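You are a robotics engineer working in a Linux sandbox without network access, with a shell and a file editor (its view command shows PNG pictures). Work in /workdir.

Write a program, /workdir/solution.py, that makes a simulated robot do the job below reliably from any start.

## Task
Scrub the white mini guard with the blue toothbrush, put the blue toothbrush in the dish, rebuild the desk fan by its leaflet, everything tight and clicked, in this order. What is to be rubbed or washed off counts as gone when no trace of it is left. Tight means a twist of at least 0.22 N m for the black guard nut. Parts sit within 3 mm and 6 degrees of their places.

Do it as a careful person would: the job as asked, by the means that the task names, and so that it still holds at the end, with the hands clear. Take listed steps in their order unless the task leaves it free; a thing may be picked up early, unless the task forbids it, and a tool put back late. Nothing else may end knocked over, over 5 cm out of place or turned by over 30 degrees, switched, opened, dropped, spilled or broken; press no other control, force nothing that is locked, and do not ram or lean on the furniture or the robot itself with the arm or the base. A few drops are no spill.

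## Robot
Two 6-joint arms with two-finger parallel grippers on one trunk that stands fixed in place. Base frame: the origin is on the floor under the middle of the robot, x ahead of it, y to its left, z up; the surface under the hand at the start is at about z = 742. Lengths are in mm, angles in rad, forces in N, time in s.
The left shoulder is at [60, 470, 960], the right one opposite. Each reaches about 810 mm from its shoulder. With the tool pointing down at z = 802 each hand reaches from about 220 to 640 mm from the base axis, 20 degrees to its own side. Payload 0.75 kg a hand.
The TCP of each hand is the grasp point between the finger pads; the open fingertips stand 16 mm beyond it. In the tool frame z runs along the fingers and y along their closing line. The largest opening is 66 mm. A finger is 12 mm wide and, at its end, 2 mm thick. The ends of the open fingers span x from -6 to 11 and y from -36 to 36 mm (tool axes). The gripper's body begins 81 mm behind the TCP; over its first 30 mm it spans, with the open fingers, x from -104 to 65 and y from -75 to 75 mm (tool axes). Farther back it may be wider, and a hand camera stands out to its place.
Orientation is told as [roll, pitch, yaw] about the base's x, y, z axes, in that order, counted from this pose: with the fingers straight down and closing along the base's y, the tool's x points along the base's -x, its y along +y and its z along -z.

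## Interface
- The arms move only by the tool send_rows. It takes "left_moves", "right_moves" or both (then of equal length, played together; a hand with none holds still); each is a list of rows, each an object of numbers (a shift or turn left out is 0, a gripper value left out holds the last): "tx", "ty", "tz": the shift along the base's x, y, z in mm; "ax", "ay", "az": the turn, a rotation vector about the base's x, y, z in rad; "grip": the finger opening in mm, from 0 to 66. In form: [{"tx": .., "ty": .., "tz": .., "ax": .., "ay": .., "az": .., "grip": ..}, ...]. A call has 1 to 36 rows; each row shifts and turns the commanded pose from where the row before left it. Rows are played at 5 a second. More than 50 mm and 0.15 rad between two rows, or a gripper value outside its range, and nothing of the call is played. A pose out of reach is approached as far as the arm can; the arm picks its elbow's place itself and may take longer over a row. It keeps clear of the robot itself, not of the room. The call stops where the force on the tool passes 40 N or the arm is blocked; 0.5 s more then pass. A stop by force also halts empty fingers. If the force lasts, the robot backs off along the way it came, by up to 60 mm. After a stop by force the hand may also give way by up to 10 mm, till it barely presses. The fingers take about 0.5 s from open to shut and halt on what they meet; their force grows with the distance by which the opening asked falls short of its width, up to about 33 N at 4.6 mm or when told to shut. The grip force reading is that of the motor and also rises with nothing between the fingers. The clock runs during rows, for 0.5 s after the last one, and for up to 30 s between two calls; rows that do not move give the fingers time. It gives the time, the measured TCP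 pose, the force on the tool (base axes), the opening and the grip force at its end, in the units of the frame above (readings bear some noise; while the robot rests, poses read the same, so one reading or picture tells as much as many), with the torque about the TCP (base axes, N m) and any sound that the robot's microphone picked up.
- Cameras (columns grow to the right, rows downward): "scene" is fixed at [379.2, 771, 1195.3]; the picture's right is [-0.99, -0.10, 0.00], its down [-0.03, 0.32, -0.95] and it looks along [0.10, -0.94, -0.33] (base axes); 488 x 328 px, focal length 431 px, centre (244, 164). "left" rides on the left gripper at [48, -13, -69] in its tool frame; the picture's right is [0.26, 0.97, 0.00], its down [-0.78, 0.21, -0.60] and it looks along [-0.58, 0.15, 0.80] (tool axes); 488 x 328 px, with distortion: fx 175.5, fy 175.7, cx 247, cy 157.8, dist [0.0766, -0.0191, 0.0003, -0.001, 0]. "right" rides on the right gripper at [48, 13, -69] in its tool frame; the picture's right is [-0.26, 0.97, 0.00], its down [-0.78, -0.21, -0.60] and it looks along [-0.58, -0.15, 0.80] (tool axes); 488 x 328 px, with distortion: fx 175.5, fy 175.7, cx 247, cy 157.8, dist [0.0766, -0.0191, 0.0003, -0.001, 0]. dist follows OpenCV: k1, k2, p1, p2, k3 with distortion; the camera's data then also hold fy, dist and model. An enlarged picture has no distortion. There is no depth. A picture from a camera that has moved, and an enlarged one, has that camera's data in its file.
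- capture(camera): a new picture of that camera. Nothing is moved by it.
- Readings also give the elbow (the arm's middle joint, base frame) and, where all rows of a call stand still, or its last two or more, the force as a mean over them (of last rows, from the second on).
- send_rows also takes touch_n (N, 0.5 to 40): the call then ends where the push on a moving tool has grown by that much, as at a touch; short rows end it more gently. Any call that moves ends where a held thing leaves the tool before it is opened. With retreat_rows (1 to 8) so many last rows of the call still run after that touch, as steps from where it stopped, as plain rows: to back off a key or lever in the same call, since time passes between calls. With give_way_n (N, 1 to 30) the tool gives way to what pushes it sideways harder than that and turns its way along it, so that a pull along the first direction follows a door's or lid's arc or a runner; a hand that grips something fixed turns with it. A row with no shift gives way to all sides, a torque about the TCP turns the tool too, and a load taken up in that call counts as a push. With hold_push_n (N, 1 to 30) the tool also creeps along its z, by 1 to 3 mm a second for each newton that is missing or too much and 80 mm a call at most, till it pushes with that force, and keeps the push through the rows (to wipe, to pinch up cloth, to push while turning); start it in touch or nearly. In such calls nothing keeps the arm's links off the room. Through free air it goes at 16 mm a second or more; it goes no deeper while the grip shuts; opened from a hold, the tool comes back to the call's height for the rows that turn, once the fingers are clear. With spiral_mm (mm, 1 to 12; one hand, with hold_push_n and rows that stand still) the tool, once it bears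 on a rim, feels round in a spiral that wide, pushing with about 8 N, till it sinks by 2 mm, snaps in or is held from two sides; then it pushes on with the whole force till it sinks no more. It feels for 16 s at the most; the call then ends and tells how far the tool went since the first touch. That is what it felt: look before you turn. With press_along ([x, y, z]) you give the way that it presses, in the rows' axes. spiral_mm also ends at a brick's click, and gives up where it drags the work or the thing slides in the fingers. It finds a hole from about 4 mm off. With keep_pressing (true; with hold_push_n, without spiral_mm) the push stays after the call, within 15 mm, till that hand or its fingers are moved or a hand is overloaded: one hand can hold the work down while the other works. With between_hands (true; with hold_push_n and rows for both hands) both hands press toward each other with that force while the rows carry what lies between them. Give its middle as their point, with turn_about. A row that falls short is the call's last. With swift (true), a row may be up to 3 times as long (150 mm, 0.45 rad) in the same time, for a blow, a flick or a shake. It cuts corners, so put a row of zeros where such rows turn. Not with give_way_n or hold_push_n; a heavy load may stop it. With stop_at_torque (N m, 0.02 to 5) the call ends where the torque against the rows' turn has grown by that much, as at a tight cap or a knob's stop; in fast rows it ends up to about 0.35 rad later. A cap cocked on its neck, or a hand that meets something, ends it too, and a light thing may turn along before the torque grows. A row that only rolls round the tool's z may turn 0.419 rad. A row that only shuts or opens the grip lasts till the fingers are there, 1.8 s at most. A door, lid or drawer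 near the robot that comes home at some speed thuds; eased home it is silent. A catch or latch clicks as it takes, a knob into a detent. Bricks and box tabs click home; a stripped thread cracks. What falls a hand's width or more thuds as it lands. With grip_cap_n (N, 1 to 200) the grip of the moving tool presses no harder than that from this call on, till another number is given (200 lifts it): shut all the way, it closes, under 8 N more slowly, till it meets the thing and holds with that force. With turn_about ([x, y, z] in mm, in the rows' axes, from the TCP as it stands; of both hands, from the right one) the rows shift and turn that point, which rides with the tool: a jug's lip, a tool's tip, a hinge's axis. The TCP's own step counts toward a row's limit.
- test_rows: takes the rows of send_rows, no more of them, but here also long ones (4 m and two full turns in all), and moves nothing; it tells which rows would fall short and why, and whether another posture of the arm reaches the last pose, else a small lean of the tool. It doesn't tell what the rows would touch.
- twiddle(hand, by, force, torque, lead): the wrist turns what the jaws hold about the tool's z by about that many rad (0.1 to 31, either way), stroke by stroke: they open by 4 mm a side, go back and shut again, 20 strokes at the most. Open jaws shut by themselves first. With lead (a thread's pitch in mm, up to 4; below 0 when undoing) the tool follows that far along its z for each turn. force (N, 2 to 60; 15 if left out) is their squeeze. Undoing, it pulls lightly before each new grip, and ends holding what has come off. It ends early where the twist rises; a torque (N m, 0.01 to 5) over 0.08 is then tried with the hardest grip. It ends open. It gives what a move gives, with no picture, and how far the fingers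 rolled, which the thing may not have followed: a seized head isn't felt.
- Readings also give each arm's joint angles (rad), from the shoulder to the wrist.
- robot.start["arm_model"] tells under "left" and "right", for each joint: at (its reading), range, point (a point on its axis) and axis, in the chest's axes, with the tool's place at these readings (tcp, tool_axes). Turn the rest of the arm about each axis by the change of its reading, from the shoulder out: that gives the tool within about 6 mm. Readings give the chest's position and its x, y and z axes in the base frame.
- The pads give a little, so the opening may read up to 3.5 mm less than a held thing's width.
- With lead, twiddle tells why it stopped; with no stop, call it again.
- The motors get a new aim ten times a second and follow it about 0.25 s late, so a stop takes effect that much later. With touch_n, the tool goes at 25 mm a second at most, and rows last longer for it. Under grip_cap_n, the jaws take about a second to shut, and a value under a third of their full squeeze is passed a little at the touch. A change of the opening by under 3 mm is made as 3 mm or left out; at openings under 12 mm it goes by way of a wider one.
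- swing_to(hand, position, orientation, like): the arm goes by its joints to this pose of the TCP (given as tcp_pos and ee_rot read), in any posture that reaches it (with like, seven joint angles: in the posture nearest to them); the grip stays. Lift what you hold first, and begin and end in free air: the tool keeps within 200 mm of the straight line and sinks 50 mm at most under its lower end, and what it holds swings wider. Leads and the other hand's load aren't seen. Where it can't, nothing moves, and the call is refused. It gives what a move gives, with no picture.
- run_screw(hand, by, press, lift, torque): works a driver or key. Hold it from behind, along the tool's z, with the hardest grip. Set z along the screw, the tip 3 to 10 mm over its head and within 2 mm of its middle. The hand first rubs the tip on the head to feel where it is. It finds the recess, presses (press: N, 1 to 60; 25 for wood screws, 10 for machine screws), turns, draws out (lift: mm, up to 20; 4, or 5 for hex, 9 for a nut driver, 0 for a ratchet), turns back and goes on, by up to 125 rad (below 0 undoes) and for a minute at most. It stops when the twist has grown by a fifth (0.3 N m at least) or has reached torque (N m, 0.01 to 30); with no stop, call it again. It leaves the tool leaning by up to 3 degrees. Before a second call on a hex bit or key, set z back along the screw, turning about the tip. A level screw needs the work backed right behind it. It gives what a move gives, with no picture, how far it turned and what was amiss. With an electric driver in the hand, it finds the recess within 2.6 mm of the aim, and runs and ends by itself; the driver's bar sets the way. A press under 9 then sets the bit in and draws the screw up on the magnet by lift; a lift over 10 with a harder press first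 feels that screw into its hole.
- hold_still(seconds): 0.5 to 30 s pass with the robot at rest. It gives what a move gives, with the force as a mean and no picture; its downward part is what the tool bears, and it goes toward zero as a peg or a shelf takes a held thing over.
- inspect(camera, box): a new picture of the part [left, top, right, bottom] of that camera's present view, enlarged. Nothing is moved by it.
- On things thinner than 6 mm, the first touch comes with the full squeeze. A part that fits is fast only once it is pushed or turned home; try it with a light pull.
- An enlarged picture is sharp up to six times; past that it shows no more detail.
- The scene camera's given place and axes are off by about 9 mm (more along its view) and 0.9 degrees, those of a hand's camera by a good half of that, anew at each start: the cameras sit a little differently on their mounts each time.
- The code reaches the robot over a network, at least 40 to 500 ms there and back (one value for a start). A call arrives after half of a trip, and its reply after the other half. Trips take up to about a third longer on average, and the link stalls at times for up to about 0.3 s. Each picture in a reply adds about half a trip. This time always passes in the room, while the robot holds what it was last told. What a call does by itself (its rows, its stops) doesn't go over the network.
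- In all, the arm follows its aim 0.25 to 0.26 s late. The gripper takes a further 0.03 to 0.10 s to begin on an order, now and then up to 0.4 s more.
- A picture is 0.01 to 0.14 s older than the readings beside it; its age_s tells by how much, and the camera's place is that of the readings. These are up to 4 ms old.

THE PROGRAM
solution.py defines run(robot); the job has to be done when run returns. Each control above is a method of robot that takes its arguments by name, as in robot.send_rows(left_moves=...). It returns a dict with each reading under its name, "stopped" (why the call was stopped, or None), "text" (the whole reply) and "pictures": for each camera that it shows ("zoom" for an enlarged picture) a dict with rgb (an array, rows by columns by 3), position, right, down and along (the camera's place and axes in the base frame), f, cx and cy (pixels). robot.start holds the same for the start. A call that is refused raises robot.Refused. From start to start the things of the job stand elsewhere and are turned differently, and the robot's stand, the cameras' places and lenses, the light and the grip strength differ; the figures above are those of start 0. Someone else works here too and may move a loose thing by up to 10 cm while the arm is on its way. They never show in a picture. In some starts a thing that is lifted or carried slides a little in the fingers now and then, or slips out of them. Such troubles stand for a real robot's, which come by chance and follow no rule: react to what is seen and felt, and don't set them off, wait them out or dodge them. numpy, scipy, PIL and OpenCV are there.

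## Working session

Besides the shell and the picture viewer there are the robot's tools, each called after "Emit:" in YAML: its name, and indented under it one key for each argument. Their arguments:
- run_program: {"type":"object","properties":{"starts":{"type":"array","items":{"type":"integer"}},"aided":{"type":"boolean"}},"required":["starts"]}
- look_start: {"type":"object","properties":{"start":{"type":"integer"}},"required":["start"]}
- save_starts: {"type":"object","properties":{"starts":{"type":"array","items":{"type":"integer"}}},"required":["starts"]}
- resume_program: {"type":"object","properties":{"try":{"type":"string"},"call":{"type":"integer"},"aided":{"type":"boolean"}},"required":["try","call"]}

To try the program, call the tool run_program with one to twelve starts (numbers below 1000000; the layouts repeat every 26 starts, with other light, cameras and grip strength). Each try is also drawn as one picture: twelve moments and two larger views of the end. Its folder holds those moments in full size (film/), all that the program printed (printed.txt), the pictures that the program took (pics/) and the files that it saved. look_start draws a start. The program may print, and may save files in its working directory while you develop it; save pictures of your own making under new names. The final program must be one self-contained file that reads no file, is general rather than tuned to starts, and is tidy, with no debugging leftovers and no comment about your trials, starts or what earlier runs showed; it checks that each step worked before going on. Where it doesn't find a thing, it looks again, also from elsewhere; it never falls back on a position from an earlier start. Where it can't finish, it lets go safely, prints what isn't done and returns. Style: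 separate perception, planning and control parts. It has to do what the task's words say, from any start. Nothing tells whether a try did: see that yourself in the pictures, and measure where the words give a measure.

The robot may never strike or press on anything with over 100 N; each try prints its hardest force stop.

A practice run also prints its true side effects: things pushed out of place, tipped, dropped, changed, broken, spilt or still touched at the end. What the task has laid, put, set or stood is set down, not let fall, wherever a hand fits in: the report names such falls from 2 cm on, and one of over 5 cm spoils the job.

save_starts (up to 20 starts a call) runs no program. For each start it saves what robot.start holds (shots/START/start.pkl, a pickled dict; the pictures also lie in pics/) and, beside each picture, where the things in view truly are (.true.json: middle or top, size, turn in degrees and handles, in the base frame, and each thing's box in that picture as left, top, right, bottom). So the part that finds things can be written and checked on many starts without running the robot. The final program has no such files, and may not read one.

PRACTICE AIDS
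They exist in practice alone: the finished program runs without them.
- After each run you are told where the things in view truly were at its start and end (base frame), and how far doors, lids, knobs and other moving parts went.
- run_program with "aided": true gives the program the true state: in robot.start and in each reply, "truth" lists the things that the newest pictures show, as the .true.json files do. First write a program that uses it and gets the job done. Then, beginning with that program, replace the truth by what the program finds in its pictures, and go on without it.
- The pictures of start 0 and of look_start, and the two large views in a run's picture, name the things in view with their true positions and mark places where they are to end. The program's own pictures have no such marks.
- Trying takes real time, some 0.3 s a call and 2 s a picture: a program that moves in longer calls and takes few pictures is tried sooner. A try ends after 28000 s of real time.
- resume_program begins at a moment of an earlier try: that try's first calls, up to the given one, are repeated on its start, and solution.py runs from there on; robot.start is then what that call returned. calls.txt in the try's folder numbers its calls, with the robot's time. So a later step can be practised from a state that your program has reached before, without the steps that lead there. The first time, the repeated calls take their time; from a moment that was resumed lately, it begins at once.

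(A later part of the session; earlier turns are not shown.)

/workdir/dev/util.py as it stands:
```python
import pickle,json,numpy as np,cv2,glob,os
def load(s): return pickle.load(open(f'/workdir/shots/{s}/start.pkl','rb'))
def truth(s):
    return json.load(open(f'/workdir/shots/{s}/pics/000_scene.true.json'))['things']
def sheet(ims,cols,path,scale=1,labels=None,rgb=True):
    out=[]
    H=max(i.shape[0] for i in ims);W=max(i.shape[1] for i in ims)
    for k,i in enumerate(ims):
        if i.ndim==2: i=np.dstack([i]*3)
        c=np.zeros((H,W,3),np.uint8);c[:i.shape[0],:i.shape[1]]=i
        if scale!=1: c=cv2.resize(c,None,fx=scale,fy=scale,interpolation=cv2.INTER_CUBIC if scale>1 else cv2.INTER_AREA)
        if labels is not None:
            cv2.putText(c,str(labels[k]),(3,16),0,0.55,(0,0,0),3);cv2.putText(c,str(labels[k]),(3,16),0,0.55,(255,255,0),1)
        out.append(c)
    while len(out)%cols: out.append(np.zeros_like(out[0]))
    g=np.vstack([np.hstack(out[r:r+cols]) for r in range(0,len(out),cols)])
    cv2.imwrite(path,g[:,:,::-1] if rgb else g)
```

Emit:
run_program:
  starts: [316,317,318,319,320,321,322,323,324,325,326,327]

```text
start 316: the program ran to its end; ended at 1362 s after 840 calls; force stops 0; side effects: none; picture: runs/089_start316/film.png
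truly, at the start (base frame, mm): blue toothbrush middle [527.0, -200.0, 759.0], turned 179.0 degrees; white mini guard middle [430.0, 225.0, 769.0], turned -91.0 degrees; dish top [325.0, -71.0, 746.0], turned -90.0 degrees; teal front guard middle [662.0, -58.0, 765.0], turned 179.0 degrees; black guard nut middle [607.0, 334.0, 749.0], turned -54.0 degrees; yellow impeller middle [658.0, 193.0, 762.0], turned 97.0 degrees; orange rim cap middle [455.0, 91.0, 750.0], turned -166.0 degrees; orange rim cap middle [675.0, 315.0, 750.0], turned -115.0 degrees; dish middle [325.0, -71.0, 748.0], turned -90.0 degrees; brush rest middle [498.0, -199.0, 752.0], turned -91.0 degrees; yellow shaft cap middle [368.0, 401.0, 753.0], turned 90.0 degrees; brass thumb nut middle [315.0, 400.0, 749.0], turned 90.0 degrees; front motor shield middle [450.0, 431.0, 756.0], turned -90.0 degrees; white thermal fuse middle [368.0, 456.0, 754.0], turned -90.0 degrees; brass thumb nut middle [315.0, 452.0, 749.0], turned 90.0 degrees; rotor middle [565.0, 421.0, 820.0], turned 90.0 degrees
truly, at the end (base frame, mm): blue toothbrush middle [330.0, -69.0, 752.0], turned 86.0 degrees; white mini guard middle [445.0, -45.0, 864.0], turned -90.0 degrees; dish top [325.0, -71.0, 746.0], turned -90.0 degrees; teal front guard middle [445.0, -44.0, 898.0], turned -90.0 degrees; black guard nut middle [445.0, -46.0, 846.0], turned -131.0 degrees; yellow impeller middle [449.0, -44.0, 877.0], turned 66.0 degrees; orange rim cap middle [332.0, -45.0, 887.0], turned 169.0 degrees; brass thumb nut middle [315.0, 400.0, 749.0], turned 90.0 degrees; yellow shaft cap middle [368.0, 401.0, 753.0], turned 90.0 degrees; brown plug middle [475.0, -429.0, 770.0], turned 90.0 degrees; front motor shield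 middle [450.0, 431.0, 756.0], turned -90.0 degrees; brown plug middle [511.0, -429.0, 770.0], turned 90.0 degrees; brown lead middle [493.0, -336.0, 751.0]; rotor middle [565.0, 421.0, 820.0], turned 90.0 degrees; blue plug middle [583.0, -429.0, 770.0], turned 90.0 degrees; drilled block middle [565.0, 421.0, 764.0], turned 90.0 degrees
The job is done.

start 317: the program ran to its end; ended at 1329 s after 868 calls; force stops 0; side effects: none; picture: runs/089_start317/film.png
truly, at the start (base frame, mm): blue toothbrush middle [487.0, -345.0, 759.0], turned -178.0 degrees; white mini guard middle [431.0, 85.0, 769.0], turned -101.0 degrees; dish top [325.0, -221.0, 746.0], turned -90.0 degrees; teal front guard middle [675.0, -211.0, 765.0], turned -180.0 degrees; black guard nut middle [527.0, -152.0, 749.0], turned -168.0 degrees; yellow impeller middle [681.0, 77.0, 762.0], turned 106.0 degrees; orange rim cap middle [433.0, -102.0, 750.0], turned 38.0 degrees; orange rim cap middle [497.0, -85.0, 750.0], turned 21.0 degrees; yellow shaft cap middle [368.0, 251.0, 753.0], turned 90.0 degrees; brass thumb nut middle [315.0, 250.0, 749.0], turned 90.0 degrees; front motor shield middle [450.0, 281.0, 756.0], turned -90.0 degrees; white thermal fuse middle [368.0, 306.0, 754.0], turned -90.0 degrees; brass thumb nut middle [315.0, 302.0, 749.0], turned 90.0 degrees; dish middle [325.0, -221.0, 748.0], turned -90.0 degrees; rotor middle [565.0, 271.0, 820.0], turned 90.0 degrees; brass thumb nut middle [315.0, 354.0, 749.0], turned 90.0 degrees
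truly, at the end (base frame, mm): blue toothbrush middle [330.0, -217.0, 752.0], turned 87.0 degrees; white mini guard middle [445.0, -195.0, 864.0], turned -90.0 degrees; dish top [325.0, -221.0, 746.0], turned -90.0 degrees; teal front guard middle [445.0, -196.0, 898.0], turned -90.0 degrees; black guard nut middle [445.0, -196.0, 846.0], turned -151.0 degrees; yellow impeller middle [445.0, -192.0, 877.0], turned 130.0 degrees; orange rim cap middle [332.0, -195.0, 887.0], turned -26.0 degrees; orange rim cap middle [558.0, -196.0, 887.0], turned -10.0 degrees; brass thumb nut middle [315.0, 406.0, 749.0], turned 90.0 degrees; blue bearing cover middle [380.0, 454.0, 754.0], turned 90.0 degrees; black capacitor middle [377.0, 368.0, 757.0], turned -90.0 degrees; brass thumb nut middle [315.0, 354.0, 749.0], turned 90.0 degrees; brass thumb nut middle [315.0, 302.0, 749.0], turned 90.0 degrees; white thermal fuse middle [368.0, 306.0, 754.0], turned -90.0 degrees; rear motor frame middle [490.0, 466.0, 796.0], turned -90.0 degrees; brush rest middle [458.0, -346.0, 752.0], turned -88.0 degrees
Trying to click the near rim cap on: the right hand was stopped: stopped in row 7 (right hand): the held thing left the tool; the commanded pose is now the measured one.
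The job is done.

start 318: the program ran to its end; ended at 1667 s after 997 calls; force stops 0; side effects: none; picture: runs/089_start318/film.png
truly, at the start (base frame, mm): blue toothbrush middle [479.0, -236.0, 759.0], turned -180.0 degrees; white mini guard middle [397.0, 171.0, 769.0], turned -89.0 degrees; dish top [325.0, -121.0, 746.0], turned -90.0 degrees; teal front guard middle [644.0, -101.0, 765.0], turned -86.0 degrees; black guard nut middle [574.0, 249.0, 749.0], turned -8.0 degrees; yellow impeller middle [650.0, 118.0, 762.0], turned 82.0 degrees; orange rim cap middle [453.0, 34.0, 750.0], turned 147.0 degrees; orange rim cap middle [402.0, -185.0, 750.0], turned 114.0 degrees; dish middle [325.0, -121.0, 748.0], turned -90.0 degrees; rotor middle [565.0, 371.0, 820.0], turned 90.0 degrees; front motor shield middle [450.0, 381.0, 756.0], turned -90.0 degrees; yellow shaft cap middle [368.0, 351.0, 753.0], turned 90.0 degrees; white thermal fuse middle [368.0, 406.0, 754.0], turned -90.0 degrees; brush rest middle [450.0, -236.0, 752.0], turned -90.0 degrees; drilled block middle [565.0, 371.0, 764.0], turned 90.0 degrees; brass thumb nut middle [315.0, 402.0, 749.0], turned 90.0 degrees
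truly, at the end (base frame, mm): blue toothbrush middle [332.0, -117.0, 752.0], turned 86.0 degrees; white mini guard middle [445.0, -97.0, 864.0], turned 90.0 degrees; dish top [325.0, -121.0, 746.0], turned -90.0 degrees; teal front guard middle [445.0, -98.0, 898.0], turned -90.0 degrees; black guard nut middle [445.0, -96.0, 846.0], turned -133.0 degrees; yellow impeller middle [449.0, -95.0, 877.0], turned 63.0 degrees; orange rim cap middle [558.0, -97.0, 887.0], turned 78.0 degrees; orange rim cap middle [332.0, -97.0, 887.0], turned 70.0 degrees; black capacitor middle [377.0, 468.0, 757.0], turned -90.0 degrees; white thermal fuse middle [368.0, 406.0, 754.0], turned -90.0 degrees; yellow shaft cap middle [368.0, 351.0, 753.0], turned 90.0 degrees; brown plug middle [475.0, -479.0, 770.0], turned 90.0 degrees; front motor shield middle [450.0, 381.0, 756.0], turned -90.0 degrees; brown plug middle [511.0, -479.0, 770.0], turned 90.0 degrees; brown lead middle [493.0, -386.0, 751.0]; rear motor frame middle [490.0, 566.0, 796.0], turned -90.0 degrees
Trying to scrub the white guard: the right hand was stopped: stopped in row 3 (right hand): the held thing left the tool; the commanded pose is now the measured one.
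Trying to scrub the white guard: the white mini guard is not where it was.
The job is done.

start 319: the program ran to its end; ended at 1617 s after 888 calls; force stops 0; side effects: none; picture: runs/089_start319/film.png
truly, at the start (base frame, mm): blue toothbrush middle [520.0, -301.0, 759.0], turned -178.0 degrees; white mini guard middle [458.0, 44.0, 769.0], turned -91.0 degrees; dish top [375.0, -221.0, 746.0], turned -90.0 degrees; teal front guard middle [725.0, -211.0, 765.0], turned -180.0 degrees; black guard nut middle [545.0, 204.0, 749.0], turned 179.0 degrees; yellow impeller middle [703.0, 92.0, 762.0], turned -23.0 degrees; orange rim cap middle [561.0, -107.0, 750.0], turned 168.0 degrees; orange rim cap middle [592.0, -152.0, 750.0], turned -163.0 degrees; dish middle [375.0, -221.0, 748.0], turned -90.0 degrees; brush rest middle [491.0, -302.0, 752.0], turned -88.0 degrees; brass thumb nut middle [365.0, 250.0, 749.0], turned 90.0 degrees; yellow shaft cap middle [418.0, 251.0, 753.0], turned 90.0 degrees; brass thumb nut middle [365.0, 302.0, 749.0], turned 90.0 degrees; white thermal fuse middle [418.0, 306.0, 754.0], turned -90.0 degrees; brass thumb nut middle [365.0, 354.0, 749.0], turned 90.0 degrees; front motor shield middle [500.0, 281.0, 756.0], turned -90.0 degrees
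truly, at the end (base frame, mm): blue toothbrush middle [377.0, -216.0, 752.0], turned 89.0 degrees; white mini guard middle [495.0, -196.0, 864.0], turned 91.0 degrees; dish top [375.0, -221.0, 746.0], turned -90.0 degrees; teal front guard middle [494.0, -196.0, 898.0], turned 91.0 degrees; black guard nut middle [495.0, -196.0, 846.0], turned 152.0 degrees; yellow impeller middle [499.0, -198.0, 877.0], turned 16.0 degrees; orange rim cap middle [608.0, -195.0, 887.0], turned -5.0 degrees; orange rim cap middle [382.0, -197.0, 887.0], turned -55.0 degrees; brass thumb nut middle [365.0, 406.0, 749.0], turned 90.0 degrees; brass thumb nut middle [365.0, 354.0, 749.0], turned 90.0 degrees; black capacitor middle [427.0, 368.0, 757.0], turned -90.0 degrees; brass thumb nut middle [365.0, 302.0, 749.0], turned 90.0 degrees; white thermal fuse middle [418.0, 306.0, 754.0], turned -90.0 degrees; brass thumb nut middle [365.0, 250.0, 749.0], turned 90.0 degrees; rear motor frame middle [540.0, 466.0, 796.0], turned -90.0 degrees; yellow shaft cap middle [418.0, 251.0, 753.0], turned 90.0 degrees
Trying to tighten the guard nut: the left hand was stopped: stopped in row 5 (left hand): the held thing left the tool; the commanded pose is now the measured one.
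The job is done.

start 320: the program ran to its end; ended at 1346 s after 799 calls; force stops 0; side effects: none; picture: runs/089_start320/film.png
truly, at the start (base frame, mm): blue toothbrush middle [426.0, -257.0, 759.0], turned 164.0 degrees; white mini guard middle [371.0, 115.0, 769.0], turned 9.0 degrees; dish top [275.0, -171.0, 746.0], turned -90.0 degrees; teal front guard middle [625.0, -161.0, 765.0], turned -180.0 degrees; black guard nut middle [552.0, 232.0, 749.0], turned -152.0 degrees; yellow impeller middle [606.0, 98.0, 762.0], turned 102.0 degrees; orange rim cap middle [491.0, -184.0, 750.0], turned -148.0 degrees; orange rim cap middle [329.0, -182.0, 750.0], turned 55.0 degrees; dish middle [275.0, -171.0, 748.0], turned -90.0 degrees; brush rest middle [398.0, -249.0, 752.0], turned -106.0 degrees; yellow shaft cap middle [318.0, 301.0, 753.0], turned 90.0 degrees; brass thumb nut middle [265.0, 300.0, 749.0], turned 90.0 degrees; front motor shield middle [400.0, 331.0, 756.0], turned -90.0 degrees; rotor middle [515.0, 321.0, 820.0], turned 90.0 degrees; white thermal fuse middle [318.0, 356.0, 754.0], turned -90.0 degrees; brass thumb nut middle [265.0, 352.0, 749.0], turned 90.0 degrees
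truly, at the end (base frame, mm): blue toothbrush middle [279.0, -169.0, 752.0], turned 88.0 degrees; white mini guard middle [395.0, -145.0, 864.0], turned 90.0 degrees; dish top [275.0, -171.0, 746.0], turned -90.0 degrees; teal front guard middle [395.0, -146.0, 898.0], turned -90.0 degrees; black guard nut middle [395.0, -146.0, 846.0], turned 77.0 degrees; yellow impeller middle [399.0, -145.0, 877.0], turned 54.0 degrees; orange rim cap middle [282.0, -145.0, 887.0], turned -119.0 degrees; black capacitor middle [327.0, 418.0, 757.0], turned -90.0 degrees; blue bearing cover middle [330.0, 504.0, 754.0], turned 90.0 degrees; brass thumb nut middle [265.0, 456.0, 749.0], turned 90.0 degrees; brass thumb nut middle [265.0, 404.0, 749.0], turned 90.0 degrees; white thermal fuse middle [318.0, 356.0, 754.0], turned -90.0 degrees; brown plug middle [425.0, -529.0, 770.0], turned 90.0 degrees; brass thumb nut middle [265.0, 352.0, 749.0], turned 90.0 degrees; rear motor frame middle [440.0, 516.0, 796.0], turned -90.0 degrees; front motor shield middle [400.0, 331.0, 756.0], turned -90.0 degrees
Trying to scrub the white guard: the white mini guard is not where it was.
The job is done.

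start 321: the program ran to its end; ended at 1617 s after 823 calls; force stops 0; side effects: none; picture: runs/089_start321/film.png
truly, at the start (base frame, mm): blue toothbrush middle [481.0, -247.0, 759.0], turned -178.0 degrees; white mini guard middle [446.0, 147.0, 769.0], turned -90.0 degrees; dish top [325.0, -121.0, 746.0], turned -90.0 degrees; teal front guard middle [675.0, -111.0, 765.0], turned -180.0 degrees; black guard nut middle [636.0, 269.0, 749.0], turned 96.0 degrees; yellow impeller middle [677.0, 136.0, 762.0], turned 102.0 degrees; orange rim cap middle [394.0, 3.0, 750.0], turned -67.0 degrees; orange rim cap middle [400.0, -188.0, 750.0], turned -78.0 degrees; dish middle [325.0, -121.0, 748.0], turned -90.0 degrees; brush rest middle [452.0, -247.0, 752.0], turned -88.0 degrees; brass thumb nut middle [315.0, 350.0, 749.0], turned 90.0 degrees; yellow shaft cap middle [368.0, 351.0, 753.0], turned 90.0 degrees; brass thumb nut middle [315.0, 402.0, 749.0], turned 90.0 degrees; white thermal fuse middle [368.0, 406.0, 754.0], turned -90.0 degrees; front motor shield middle [450.0, 381.0, 756.0], turned -90.0 degrees; brown lead middle [493.0, -386.0, 751.0]
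truly, at the end (base frame, mm): blue toothbrush middle [332.0, -120.0, 752.0], turned 85.0 degrees; white mini guard middle [445.0, -95.0, 864.0], turned -89.0 degrees; dish top [325.0, -121.0, 746.0], turned -90.0 degrees; teal front guard middle [445.0, -96.0, 898.0], turned 91.0 degrees; black guard nut middle [445.0, -96.0, 846.0], turned -32.0 degrees; yellow impeller middle [449.0, -94.0, 877.0], turned 78.0 degrees; orange rim cap middle [332.0, -98.0, 887.0], turned 36.0 degrees; orange rim cap middle [558.0, -93.0, 887.0], turned -142.0 degrees; brass thumb nut middle [315.0, 402.0, 749.0], turned 90.0 degrees; black capacitor middle [377.0, 468.0, 757.0], turned -90.0 degrees; white thermal fuse middle [368.0, 406.0, 754.0], turned -90.0 degrees; brass thumb nut middle [315.0, 350.0, 749.0], turned 90.0 degrees; yellow shaft cap middle [368.0, 351.0, 753.0], turned 90.0 degrees; blue bearing cover middle [380.0, 554.0, 754.0], turned 90.0 degrees; brown plug middle [475.0, -479.0, 770.0], turned 90.0 degrees; front motor shield middle [450.0, 381.0, 756.0], turned -90.0 degrees
Trying to scrub the white guard: the right hand was stopped: stopped in row 3 (right hand): the held thing left the tool; the commanded pose is now the measured one.
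The job is done.

start 322: the program ran to its end; ended at 1621 s after 895 calls; force stops 0; side effects: none; picture: runs/089_start322/film.png
truly, at the start (base frame, mm): blue toothbrush middle [491.0, -348.0, 759.0], turned -179.0 degrees; white mini guard middle [422.0, 47.0, 769.0], turned -87.0 degrees; dish top [325.0, -221.0, 746.0], turned -90.0 degrees; teal front guard middle [675.0, -211.0, 765.0], turned -180.0 degrees; black guard nut middle [647.0, 189.0, 749.0], turned 98.0 degrees; yellow impeller middle [663.0, 62.0, 762.0], turned -82.0 degrees; orange rim cap middle [498.0, 201.0, 750.0], turned 112.0 degrees; orange rim cap middle [543.0, -243.0, 750.0], turned 94.0 degrees; yellow shaft cap middle [368.0, 251.0, 753.0], turned 90.0 degrees; brass thumb nut middle [315.0, 250.0, 749.0], turned 90.0 degrees; dish middle [325.0, -221.0, 748.0], turned -90.0 degrees; brass thumb nut middle [315.0, 302.0, 749.0], turned 90.0 degrees; white thermal fuse middle [368.0, 306.0, 754.0], turned -90.0 degrees; front motor shield middle [450.0, 281.0, 756.0], turned -90.0 degrees; rotor middle [565.0, 271.0, 820.0], turned 90.0 degrees; brass thumb nut middle [315.0, 354.0, 749.0], turned 90.0 degrees
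truly, at the end (base frame, mm): blue toothbrush middle [328.0, -218.0, 752.0], turned 88.0 degrees; white mini guard middle [446.0, -196.0, 864.0], turned 91.0 degrees; dish top [325.0, -221.0, 746.0], turned -90.0 degrees; teal front guard middle [446.0, -197.0, 898.0], turned -89.0 degrees; black guard nut middle [445.0, -196.0, 846.0], turned 29.0 degrees; yellow impeller middle [443.0, -192.0, 877.0], turned 158.0 degrees; orange rim cap middle [559.0, -195.0, 887.0], turned 65.0 degrees; orange rim cap middle [333.0, -198.0, 887.0], turned 65.0 degrees; brass thumb nut middle [315.0, 406.0, 749.0], turned 90.0 degrees; blue bearing cover middle [380.0, 454.0, 754.0], turned 90.0 degrees; brass thumb nut middle [315.0, 354.0, 749.0], turned 90.0 degrees; black capacitor middle [377.0, 368.0, 757.0], turned -90.0 degrees; brass thumb nut middle [315.0, 302.0, 749.0], turned 90.0 degrees; white thermal fuse middle [368.0, 306.0, 754.0], turned -90.0 degrees; rear motor frame middle [490.0, 466.0, 796.0], turned -90.0 degrees; brush rest middle [461.0, -349.0, 752.0], turned -89.0 degrees
Trying to scrub the white guard: the white mini guard is not where it was.
Trying to put the toothbrush in the dish: the blue toothbrush is not where it was.
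The job is done.

start 323: the program ran to its end; ended at 1365 s after 854 calls; force stops 0; side effects: none; picture: runs/089_start323/film.png
truly, at the start (base frame, mm): blue toothbrush middle [430.0, -298.0, 759.0], turned 179.0 degrees; white mini guard middle [377.0, 119.0, 769.0], turned -90.0 degrees; dish top [275.0, -171.0, 746.0], turned -90.0 degrees; teal front guard middle [625.0, -161.0, 765.0], turned -180.0 degrees; black guard nut middle [471.0, -24.0, 749.0], turned 179.0 degrees; yellow impeller middle [629.0, 151.0, 762.0], turned 106.0 degrees; orange rim cap middle [558.0, 32.0, 750.0], turned 113.0 degrees; orange rim cap middle [369.0, -60.0, 750.0], turned 166.0 degrees; rotor middle [515.0, 321.0, 820.0], turned 90.0 degrees; yellow shaft cap middle [318.0, 301.0, 753.0], turned 90.0 degrees; front motor shield middle [400.0, 331.0, 756.0], turned -90.0 degrees; brass thumb nut middle [265.0, 300.0, 749.0], turned 90.0 degrees; white thermal fuse middle [318.0, 356.0, 754.0], turned -90.0 degrees; drilled block middle [515.0, 321.0, 764.0], turned 90.0 degrees; dish middle [275.0, -171.0, 748.0], turned -90.0 degrees; brass thumb nut middle [265.0, 352.0, 749.0], turned 90.0 degrees
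truly, at the end (base frame, mm): blue toothbrush middle [276.0, -168.0, 752.0], turned 91.0 degrees; white mini guard middle [394.0, -147.0, 864.0], turned -90.0 degrees; dish top [275.0, -171.0, 746.0], turned -90.0 degrees; teal front guard middle [394.0, -147.0, 898.0], turned -89.0 degrees; black guard nut middle [395.0, -146.0, 846.0], turned 174.0 degrees; yellow impeller middle [397.0, -142.0, 877.0], turned 100.0 degrees; orange rim cap middle [507.0, -146.0, 887.0], turned -1.0 degrees; orange rim cap middle [281.0, -147.0, 887.0], turned 70.0 degrees; brass thumb nut middle [265.0, 404.0, 749.0], turned 90.0 degrees; brown plug middle [425.0, -529.0, 770.0], turned 90.0 degrees; brass thumb nut middle [265.0, 352.0, 749.0], turned 90.0 degrees; rear motor frame middle [440.0, 516.0, 796.0], turned -90.0 degrees; brown lead middle [443.0, -436.0, 751.0]; front motor shield middle [400.0, 331.0, 756.0], turned -90.0 degrees; brown plug middle [461.0, -529.0, 770.0], turned 90.0 degrees; brass thumb nut middle [265.0, 300.0, 749.0], turned 90.0 degrees
Trying to scrub the white guard: the white mini guard is not where it was.
The job is done.

start 324: the program ran to its end; ended at 1501 s after 895 calls; force stops 0; side effects: none; picture: runs/089_start324/film.png
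truly, at the start (base frame, mm): blue toothbrush middle [467.0, -208.0, 759.0], turned -177.0 degrees; white mini guard middle [404.0, 180.0, 769.0], turned -12.0 degrees; dish top [325.0, -121.0, 746.0], turned -90.0 degrees; teal front guard middle [675.0, -111.0, 765.0], turned -180.0 degrees; black guard nut middle [655.0, 269.0, 749.0], turned -15.0 degrees; yellow impeller middle [645.0, 112.0, 762.0], turned -8.0 degrees; orange rim cap middle [442.0, 11.0, 750.0], turned 53.0 degrees; orange rim cap middle [484.0, -7.0, 750.0], turned 56.0 degrees; dish middle [325.0, -121.0, 748.0], turned -90.0 degrees; brush rest middle [438.0, -210.0, 752.0], turned -87.0 degrees; yellow shaft cap middle [368.0, 351.0, 753.0], turned 90.0 degrees; brass thumb nut middle [315.0, 350.0, 749.0], turned 90.0 degrees; white thermal fuse middle [368.0, 406.0, 754.0], turned -90.0 degrees; brass thumb nut middle [315.0, 402.0, 749.0], turned 90.0 degrees; front motor shield middle [450.0, 381.0, 756.0], turned -90.0 degrees; rotor middle [565.0, 371.0, 820.0], turned 90.0 degrees
truly, at the end (base frame, mm): blue toothbrush middle [334.0, -117.0, 752.0], turned 86.0 degrees; white mini guard middle [445.0, -95.0, 864.0], turned -90.0 degrees; dish top [325.0, -121.0, 746.0], turned -90.0 degrees; teal front guard middle [445.0, -95.0, 898.0], turned 91.0 degrees; black guard nut middle [445.0, -96.0, 846.0], turned -75.0 degrees; yellow impeller middle [446.0, -100.0, 877.0], turned -26.0 degrees; orange rim cap middle [558.0, -95.0, 887.0], turned -13.0 degrees; orange rim cap middle [332.0, -95.0, 887.0], turned 116.0 degrees; brass thumb nut middle [315.0, 402.0, 749.0], turned 90.0 degrees; black capacitor middle [377.0, 468.0, 757.0], turned -90.0 degrees; white thermal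 fuse middle [368.0, 406.0, 754.0], turned -90.0 degrees; brass thumb nut middle [315.0, 350.0, 749.0], turned 90.0 degrees; yellow shaft cap middle [368.0, 351.0, 753.0], turned 90.0 degrees; brown plug middle [475.0, -479.0, 770.0], turned 90.0 degrees; front motor shield middle [450.0, 381.0, 756.0], turned -90.0 degrees; brown plug middle [511.0, -479.0, 770.0], turned 90.0 degrees
The job is done.

start 325: the program ran to its end; ended at 1269 s after 782 calls; force stops 0; side effects: none; picture: runs/089_start325/film.png
truly, at the start (base frame, mm): blue toothbrush middle [433.0, -293.0, 759.0], turned 177.0 degrees; white mini guard middle [385.0, 119.0, 769.0], turned 84.0 degrees; dish top [275.0, -171.0, 746.0], turned -90.0 degrees; teal front guard middle [625.0, -161.0, 765.0], turned -180.0 degrees; black guard nut middle [670.0, 237.0, 749.0], turned -35.0 degrees; yellow impeller middle [637.0, 93.0, 762.0], turned 110.0 degrees; orange rim cap middle [423.0, -43.0, 750.0], turned -26.0 degrees; orange rim cap middle [382.0, -32.0, 750.0], turned 84.0 degrees; yellow shaft cap middle [318.0, 301.0, 753.0], turned 90.0 degrees; brass thumb nut middle [265.0, 300.0, 749.0], turned 90.0 degrees; dish middle [275.0, -171.0, 748.0], turned -90.0 degrees; front motor shield middle [400.0, 331.0, 756.0], turned -90.0 degrees; rotor middle [515.0, 321.0, 820.0], turned 90.0 degrees; white thermal fuse middle [318.0, 356.0, 754.0], turned -90.0 degrees; brass thumb nut middle [265.0, 352.0, 749.0], turned 90.0 degrees; drilled block middle [515.0, 321.0, 764.0], turned 90.0 degrees
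truly, at the end (base frame, mm): blue toothbrush middle [279.0, -169.0, 752.0], turned 88.0 degrees; white mini guard middle [395.0, -145.0, 864.0], turned -91.0 degrees; dish top [275.0, -171.0, 746.0], turned -90.0 degrees; teal front guard middle [396.0, -145.0, 898.0], turned -91.0 degrees; black guard nut middle [395.0, -146.0, 846.0], turned -175.0 degrees; yellow impeller middle [398.0, -143.0, 877.0], turned 86.0 degrees; orange rim cap middle [508.0, -147.0, 887.0], turned -56.0 degrees; orange rim cap middle [282.0, -144.0, 887.0], turned 18.0 degrees; black capacitor middle [327.0, 418.0, 757.0], turned -90.0 degrees; white thermal fuse middle [318.0, 356.0, 754.0], turned -90.0 degrees; rear motor frame middle [440.0, 516.0, 796.0], turned -90.0 degrees; yellow shaft cap middle [318.0, 301.0, 753.0], turned 90.0 degrees; front motor shield middle [400.0, 331.0, 756.0], turned -90.0 degrees; brown lead middle [443.0, -436.0, 751.0]; brown plug middle [461.0, -529.0, 770.0], turned 90.0 degrees; brass thumb nut middle [265.0, 300.0, 749.0], turned 90.0 degrees
The job is done.

start 326: the program ran to its end; ended at 1414 s after 826 calls; force stops 0; side effects: none; picture: runs/089_start326/film.png
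truly, at the start (base frame, mm): blue toothbrush middle [474.0, -308.0, 759.0], turned -179.0 degrees; white mini guard middle [372.0, 59.0, 769.0], turned -15.0 degrees; dish top [325.0, -221.0, 746.0], turned -90.0 degrees; teal front guard middle [675.0, -211.0, 765.0], turned -180.0 degrees; black guard nut middle [643.0, 171.0, 749.0], turned -83.0 degrees; yellow impeller middle [624.0, 33.0, 762.0], turned 115.0 degrees; orange rim cap middle [529.0, -155.0, 750.0], turned 61.0 degrees; orange rim cap middle [405.0, -120.0, 750.0], turned -88.0 degrees; dish middle [325.0, -221.0, 748.0], turned -90.0 degrees; brass thumb nut middle [315.0, 250.0, 749.0], turned 90.0 degrees; yellow shaft cap middle [368.0, 251.0, 753.0], turned 90.0 degrees; brass thumb nut middle [315.0, 302.0, 749.0], turned 90.0 degrees; white thermal fuse middle [368.0, 306.0, 754.0], turned -90.0 degrees; brush rest middle [445.0, -308.0, 752.0], turned -89.0 degrees; front motor shield middle [450.0, 281.0, 756.0], turned -90.0 degrees; brass thumb nut middle [315.0, 354.0, 749.0], turned 90.0 degrees
truly, at the end (base frame, mm): blue toothbrush middle [331.0, -217.0, 752.0], turned 87.0 degrees; white mini guard middle [446.0, -195.0, 864.0], turned 90.0 degrees; dish top [325.0, -221.0, 746.0], turned -90.0 degrees; teal front guard middle [446.0, -196.0, 898.0], turned -90.0 degrees; black guard nut middle [445.0, -196.0, 846.0], turned -178.0 degrees; yellow impeller middle [445.0, -192.0, 877.0], turned 134.0 degrees; orange rim cap middle [559.0, -195.0, 887.0], turned -178.0 degrees; orange rim cap middle [333.0, -196.0, 887.0], turned -33.0 degrees; black capacitor middle [377.0, 368.0, 757.0], turned -90.0 degrees; brass thumb nut middle [315.0, 354.0, 749.0], turned 90.0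 degrees; brass thumb nut middle [315.0, 302.0, 749.0], turned 90.0 degrees; white thermal fuse middle [368.0, 306.0, 754.0], turned -90.0 degrees; brown lead middle [493.0, -486.0, 751.0]; brass thumb nut middle [315.0, 250.0, 749.0], turned 90.0 degrees; yellow shaft cap middle [368.0, 251.0, 753.0], turned 90.0 degrees; brush rest middle [445.0, -308.0, 752.0], turned -89.0 degrees
The job is done.

start 327: the program ran to its end; ended at 1297 s after 815 calls; force stops 0; side effects: none; picture: runs/089_start327/film.png
truly, at the start (base frame, mm): blue toothbrush middle [419.0, -282.0, 759.0], turned -177.0 degrees; white mini guard middle [383.0, 91.0, 769.0], turned -93.0 degrees; dish top [275.0, -171.0, 746.0], turned -90.0 degrees; teal front guard middle [625.0, -161.0, 765.0], turned -180.0 degrees; black guard nut middle [578.0, 242.0, 749.0], turned 134.0 degrees; yellow impeller middle [637.0, 85.0, 762.0], turned 111.0 degrees; orange rim cap middle [343.0, -69.0, 750.0], turned 154.0 degrees; stator middle [410.0, 701.0, 763.0], turned -90.0 degrees; dish middle [275.0, -171.0, 748.0], turned -90.0 degrees; brush rest middle [390.0, -284.0, 752.0], turned -87.0 degrees; blue bearing cover middle [330.0, 504.0, 754.0], turned 90.0 degrees; rear motor frame middle [440.0, 516.0, 796.0], turned -90.0 degrees; brass thumb nut middle [265.0, 456.0, 749.0], turned 90.0 degrees; black capacitor middle [327.0, 418.0, 757.0], turned -90.0 degrees; brass thumb nut middle [265.0, 404.0, 749.0], turned 90.0 degrees; brown lead middle [443.0, -436.0, 751.0]
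truly, at the end (base frame, mm): blue toothbrush middle [281.0, -167.0, 752.0], turned 87.0 degrees; white mini guard middle [394.0, -146.0, 864.0], turned 90.0 degrees; dish top [275.0, -171.0, 746.0], turned -90.0 degrees; teal front guard middle [394.0, -146.0, 898.0], turned -89.0 degrees; black guard nut middle [395.0, -146.0, 846.0], turned -9.0 degrees; yellow impeller middle [398.0, -143.0, 877.0], turned 86.0 degrees; orange rim cap middle [281.0, -146.0, 887.0], turned -132.0 degrees; orange rim cap middle [507.0, -145.0, 887.0], turned 13.0 degrees; black capacitor middle [327.0, 418.0, 757.0], turned -90.0 degrees; blue bearing cover middle [330.0, 504.0, 754.0], turned 90.0 degrees; brass thumb nut middle [265.0, 456.0, 749.0], turned 90.0 degrees; brass thumb nut middle [265.0, 404.0, 749.0], turned 90.0 degrees; white thermal fuse middle [318.0, 356.0, 754.0], turned -90.0 degrees; brass thumb nut middle [265.0, 352.0, 749.0], turned 90.0 degrees; rear motor frame middle [440.0, 516.0, 796.0], turned -90.0 degrees; brown lead middle [443.0, -436.0, 751.0]
Trying to scrub the white guard: the white mini guard is not where it was.
The job is done.
```

```bash
cd /workdir
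cd dev; cat an100.py; python3 an100.py 089; for s in 316 320 322; do ls ../runs/089_start$s/pics/*.png | tail -6 | xargs -n1 basename | tr '\n' ' '; echo; done
```

```text
"""final-build runs: last dust close-up of each run (found by its framing), or with 'end' the last n pictures"""
import sys
from util import *
ims=[];L=[]
for d in sorted(glob.glob(f'/workdir/runs/{sys.argv[1]}_*')):
    F=sorted(glob.glob(d+'/pics/*_zoom.png'),key=lambda f:int(f.split('/')[-1].split('_')[0]));c=[]
    for f in F:
        n=int(f.split('/')[-1].split('_')[0])
        if n<82: continue
        j=json.load(open(f[:-3]+'json'));im=cv2.imread(f);h,w=im.shape[:2]
        r=np.array(j['along'])+np.array(j['right'])*(w/2-j['cx'])/j['f']+np.array(j['down'])*(h/2-j['cy'])/j['f']
        t=(746-j['position'][2])/r[2];p=np.array(j['position'])+t*r;half=t*max(w,h)/2/j['f']
        g=cv2.cvtColor(im,cv2.COLOR_BGR2GRAY).astype(np.float32);e=np.abs(cv2.Laplacian(cv2.GaussianBlur(g,(0,0),1),cv2.CV_32F)).mean()/g.mean()
        c.append((n,f,t,half,p,e))
    s=[b for a,b in zip(c,c[1:]) if b[0]==a[0]+1 and 150<b[2]<300 and 70<b[3]<125 and a[3]>1.25*b[3] and b[4][1]>-60 and np.linalg.norm(a[4]-b[4])<70]
    print(d[-3:],[x[0] for x in s])
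    im=cv2.imread(s[-1][1])[...,::-1];k=400/max(im.shape[:2]);ims.append(cv2.resize(im,None,fx=k,fy=k,interpolation=cv2.INTER_AREA));L.append(f'{d[-3:]}:{s[-1][0]}')
sheet(ims,4,'/workdir/v/a.png',labels=L)
316 [128, 132, 235, 239, 279, 284, 343, 348, 388, 392]
317 [91, 187, 242, 290, 368]
318 [124, 152, 282, 328, 406, 447, 490, 519, 547, 588]
319 [127, 240, 299, 385, 427]
320 [162, 266, 308, 359, 399]
321 [127, 158, 288, 365, 417, 466]
322 [170, 267, 337, 380]
323 [162, 265, 308, 359, 417]
324 [124, 218, 307, 355, 409, 487]
325 [92, 188, 241, 335]
326 [130, 234, 238, 298, 376]
327 [127, 222, 307, 358, 412]
835_zoom.png 844_zoom.png 862_zoom.png 865_zoom.png 876_zoom.png 884_zoom.png 
802_zoom.png 809_zoom.png 823_zoom.png 825_zoom.png 836_zoom.png 843_zoom.png 
897_zoom.png 906_zoom.png 922_zoom.png 926_zoom.png 937_zoom.png 945_zoom.png 
```

View /workdir/v/a.png

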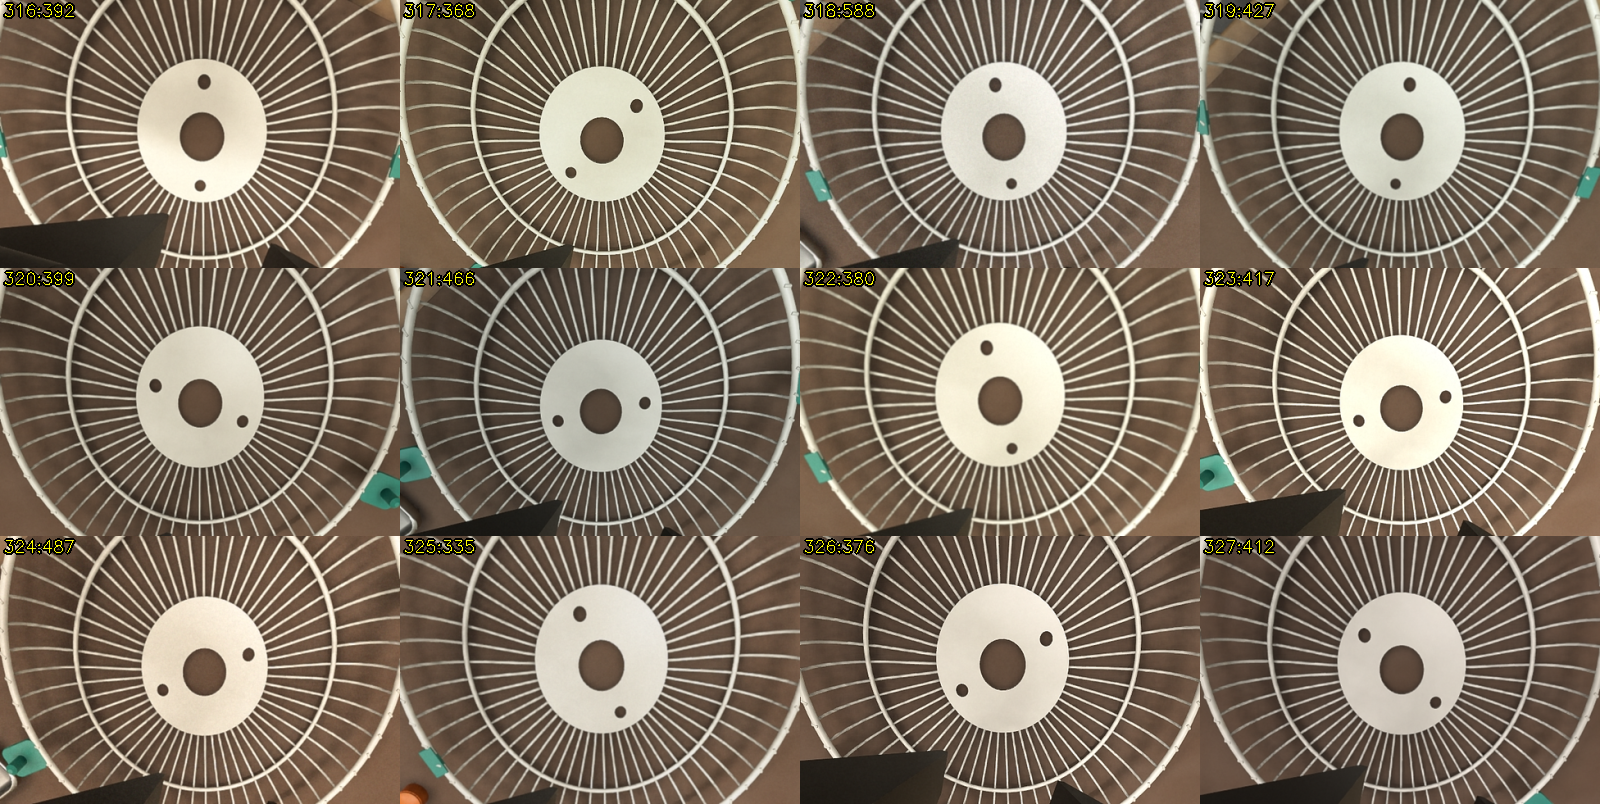

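```bash
cd /workdir/dev; cat pv.py; python3 pv.py 089_start316 825 884 330 4; cp ../v/a.png ../v/c316.png; python3 pv.py 089_start320 785 843 330 4; cp ../v/a.png ../v/c320.png; python3 pv.py 089_start322 376 470 260 6; cp ../v/a.png ../v/c322.png
```

```text
"""contact sheet of a run's own pictures: pv.py RUN first last [w cols]"""
import sys;sys.path.insert(0,'/workdir/dev')
from util import *
run,a,b=sys.argv[1],int(sys.argv[2]),int(sys.argv[3]);w=int(sys.argv[4]) if len(sys.argv)>4 else 200;c=int(sys.argv[5]) if len(sys.argv)>5 else 8
F=[f for f in sorted(glob.glob(f'/workdir/runs/{run}/pics/*.png'),key=lambda f:int(f.split('/')[-1].split('_')[0])) if a<=int(f.split('/')[-1].split('_')[0])<=b]
ims=[]
for f in F:
    im=cv2.imread(f)[...,::-1];k=w/max(im.shape[1],im.shape[0]*1.3);ims.append(cv2.resize(im,None,fx=k,fy=k,interpolation=cv2.INTER_AREA))
sheet(ims,c,'/workdir/v/a.png',labels=[f.split('/')[-1].split('_')[0] for f in F])
```

View /workdir/v/c316.png

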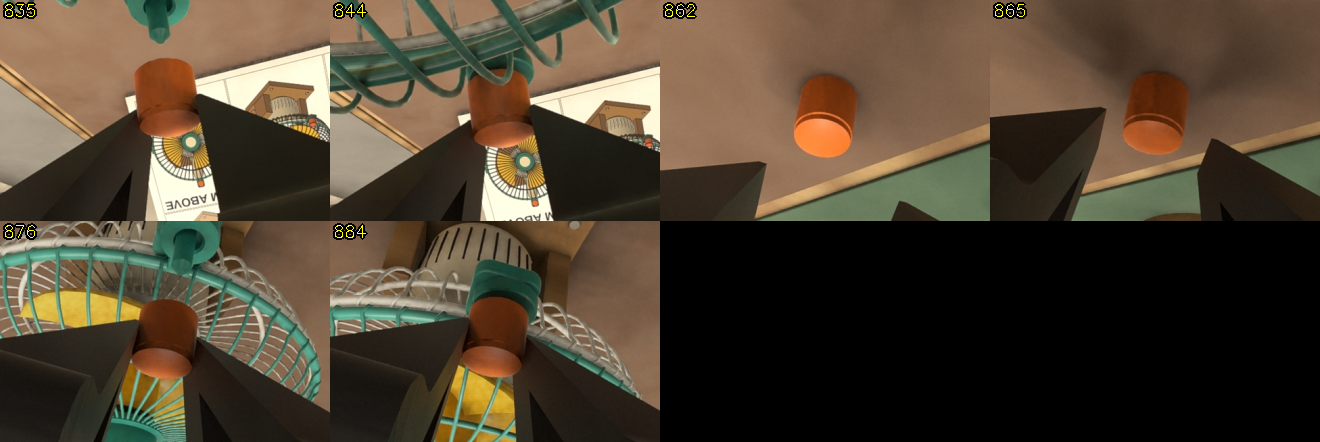

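View /workdir/v/c320.png

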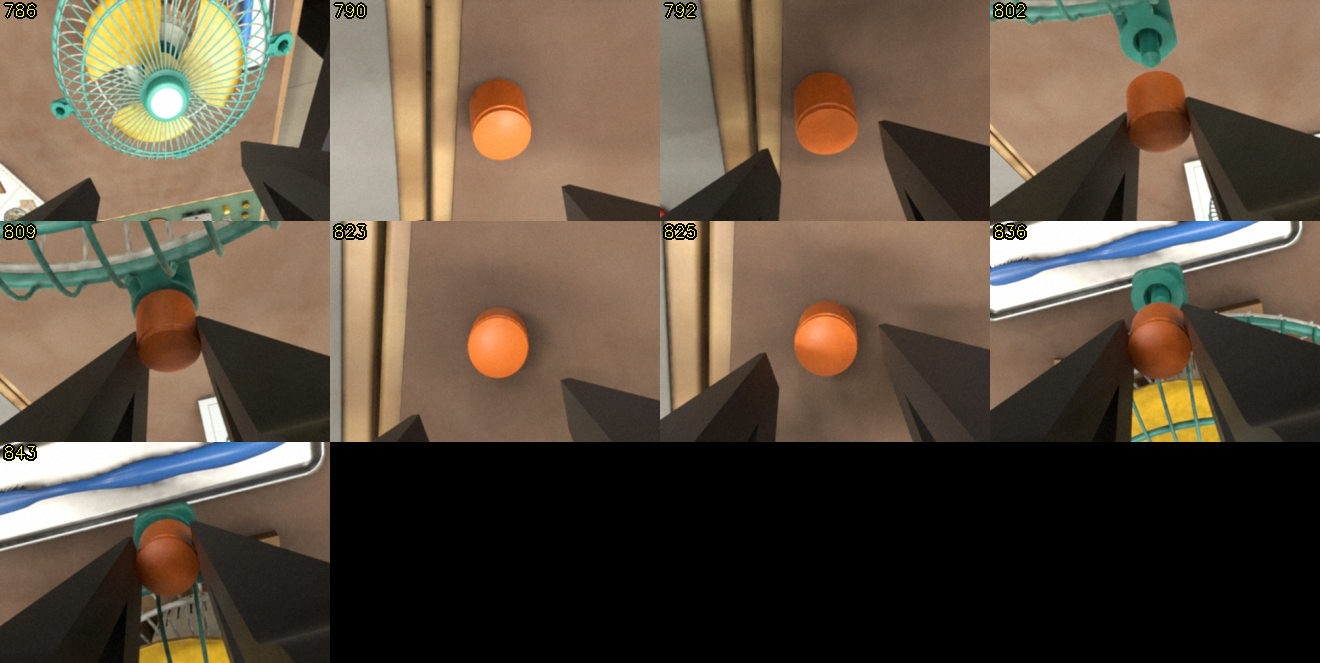

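View /workdir/v/c322.png

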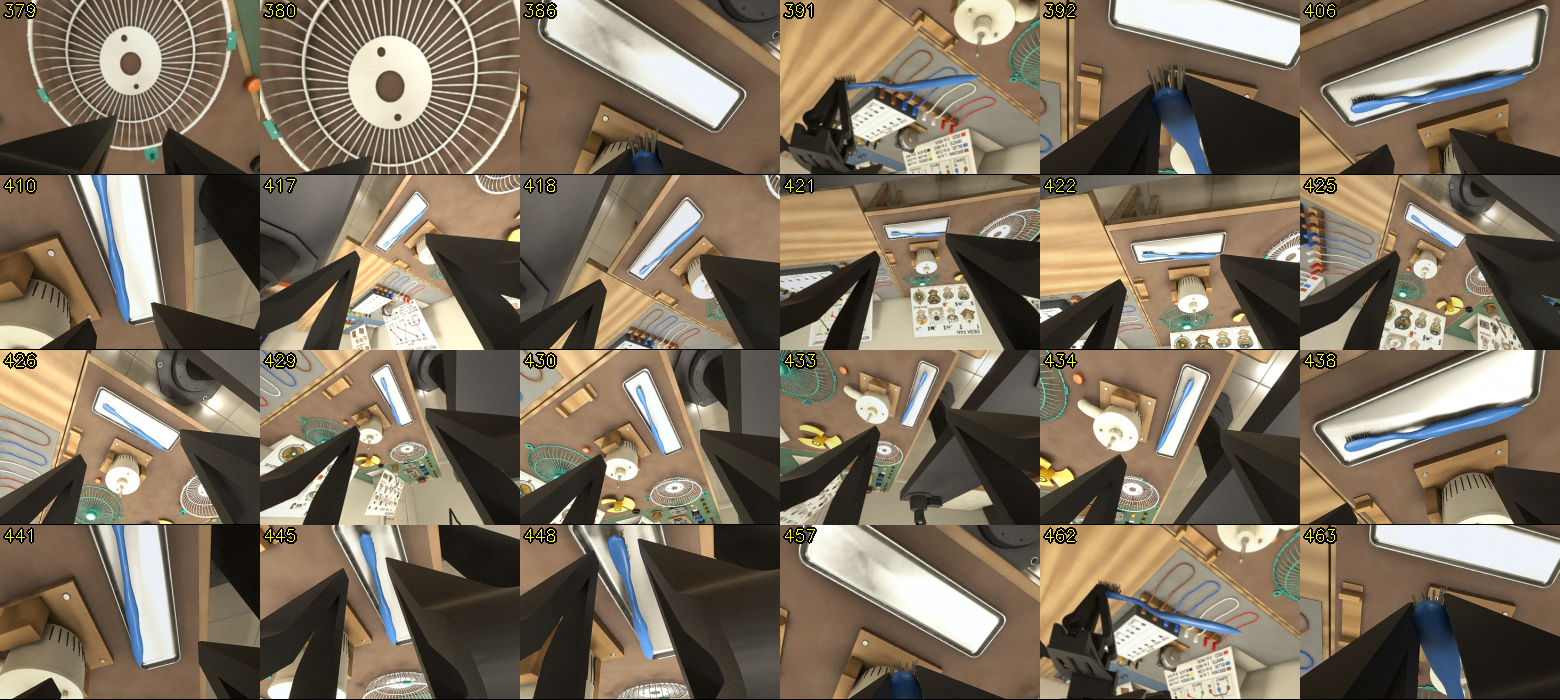

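```bash
cd /workdir; cmp solution.py old/solution_089.py && echo "final file unchanged"; grep -c "say(\|#DEV\|spy" solution.py
```

```text
final file unchanged
0
```

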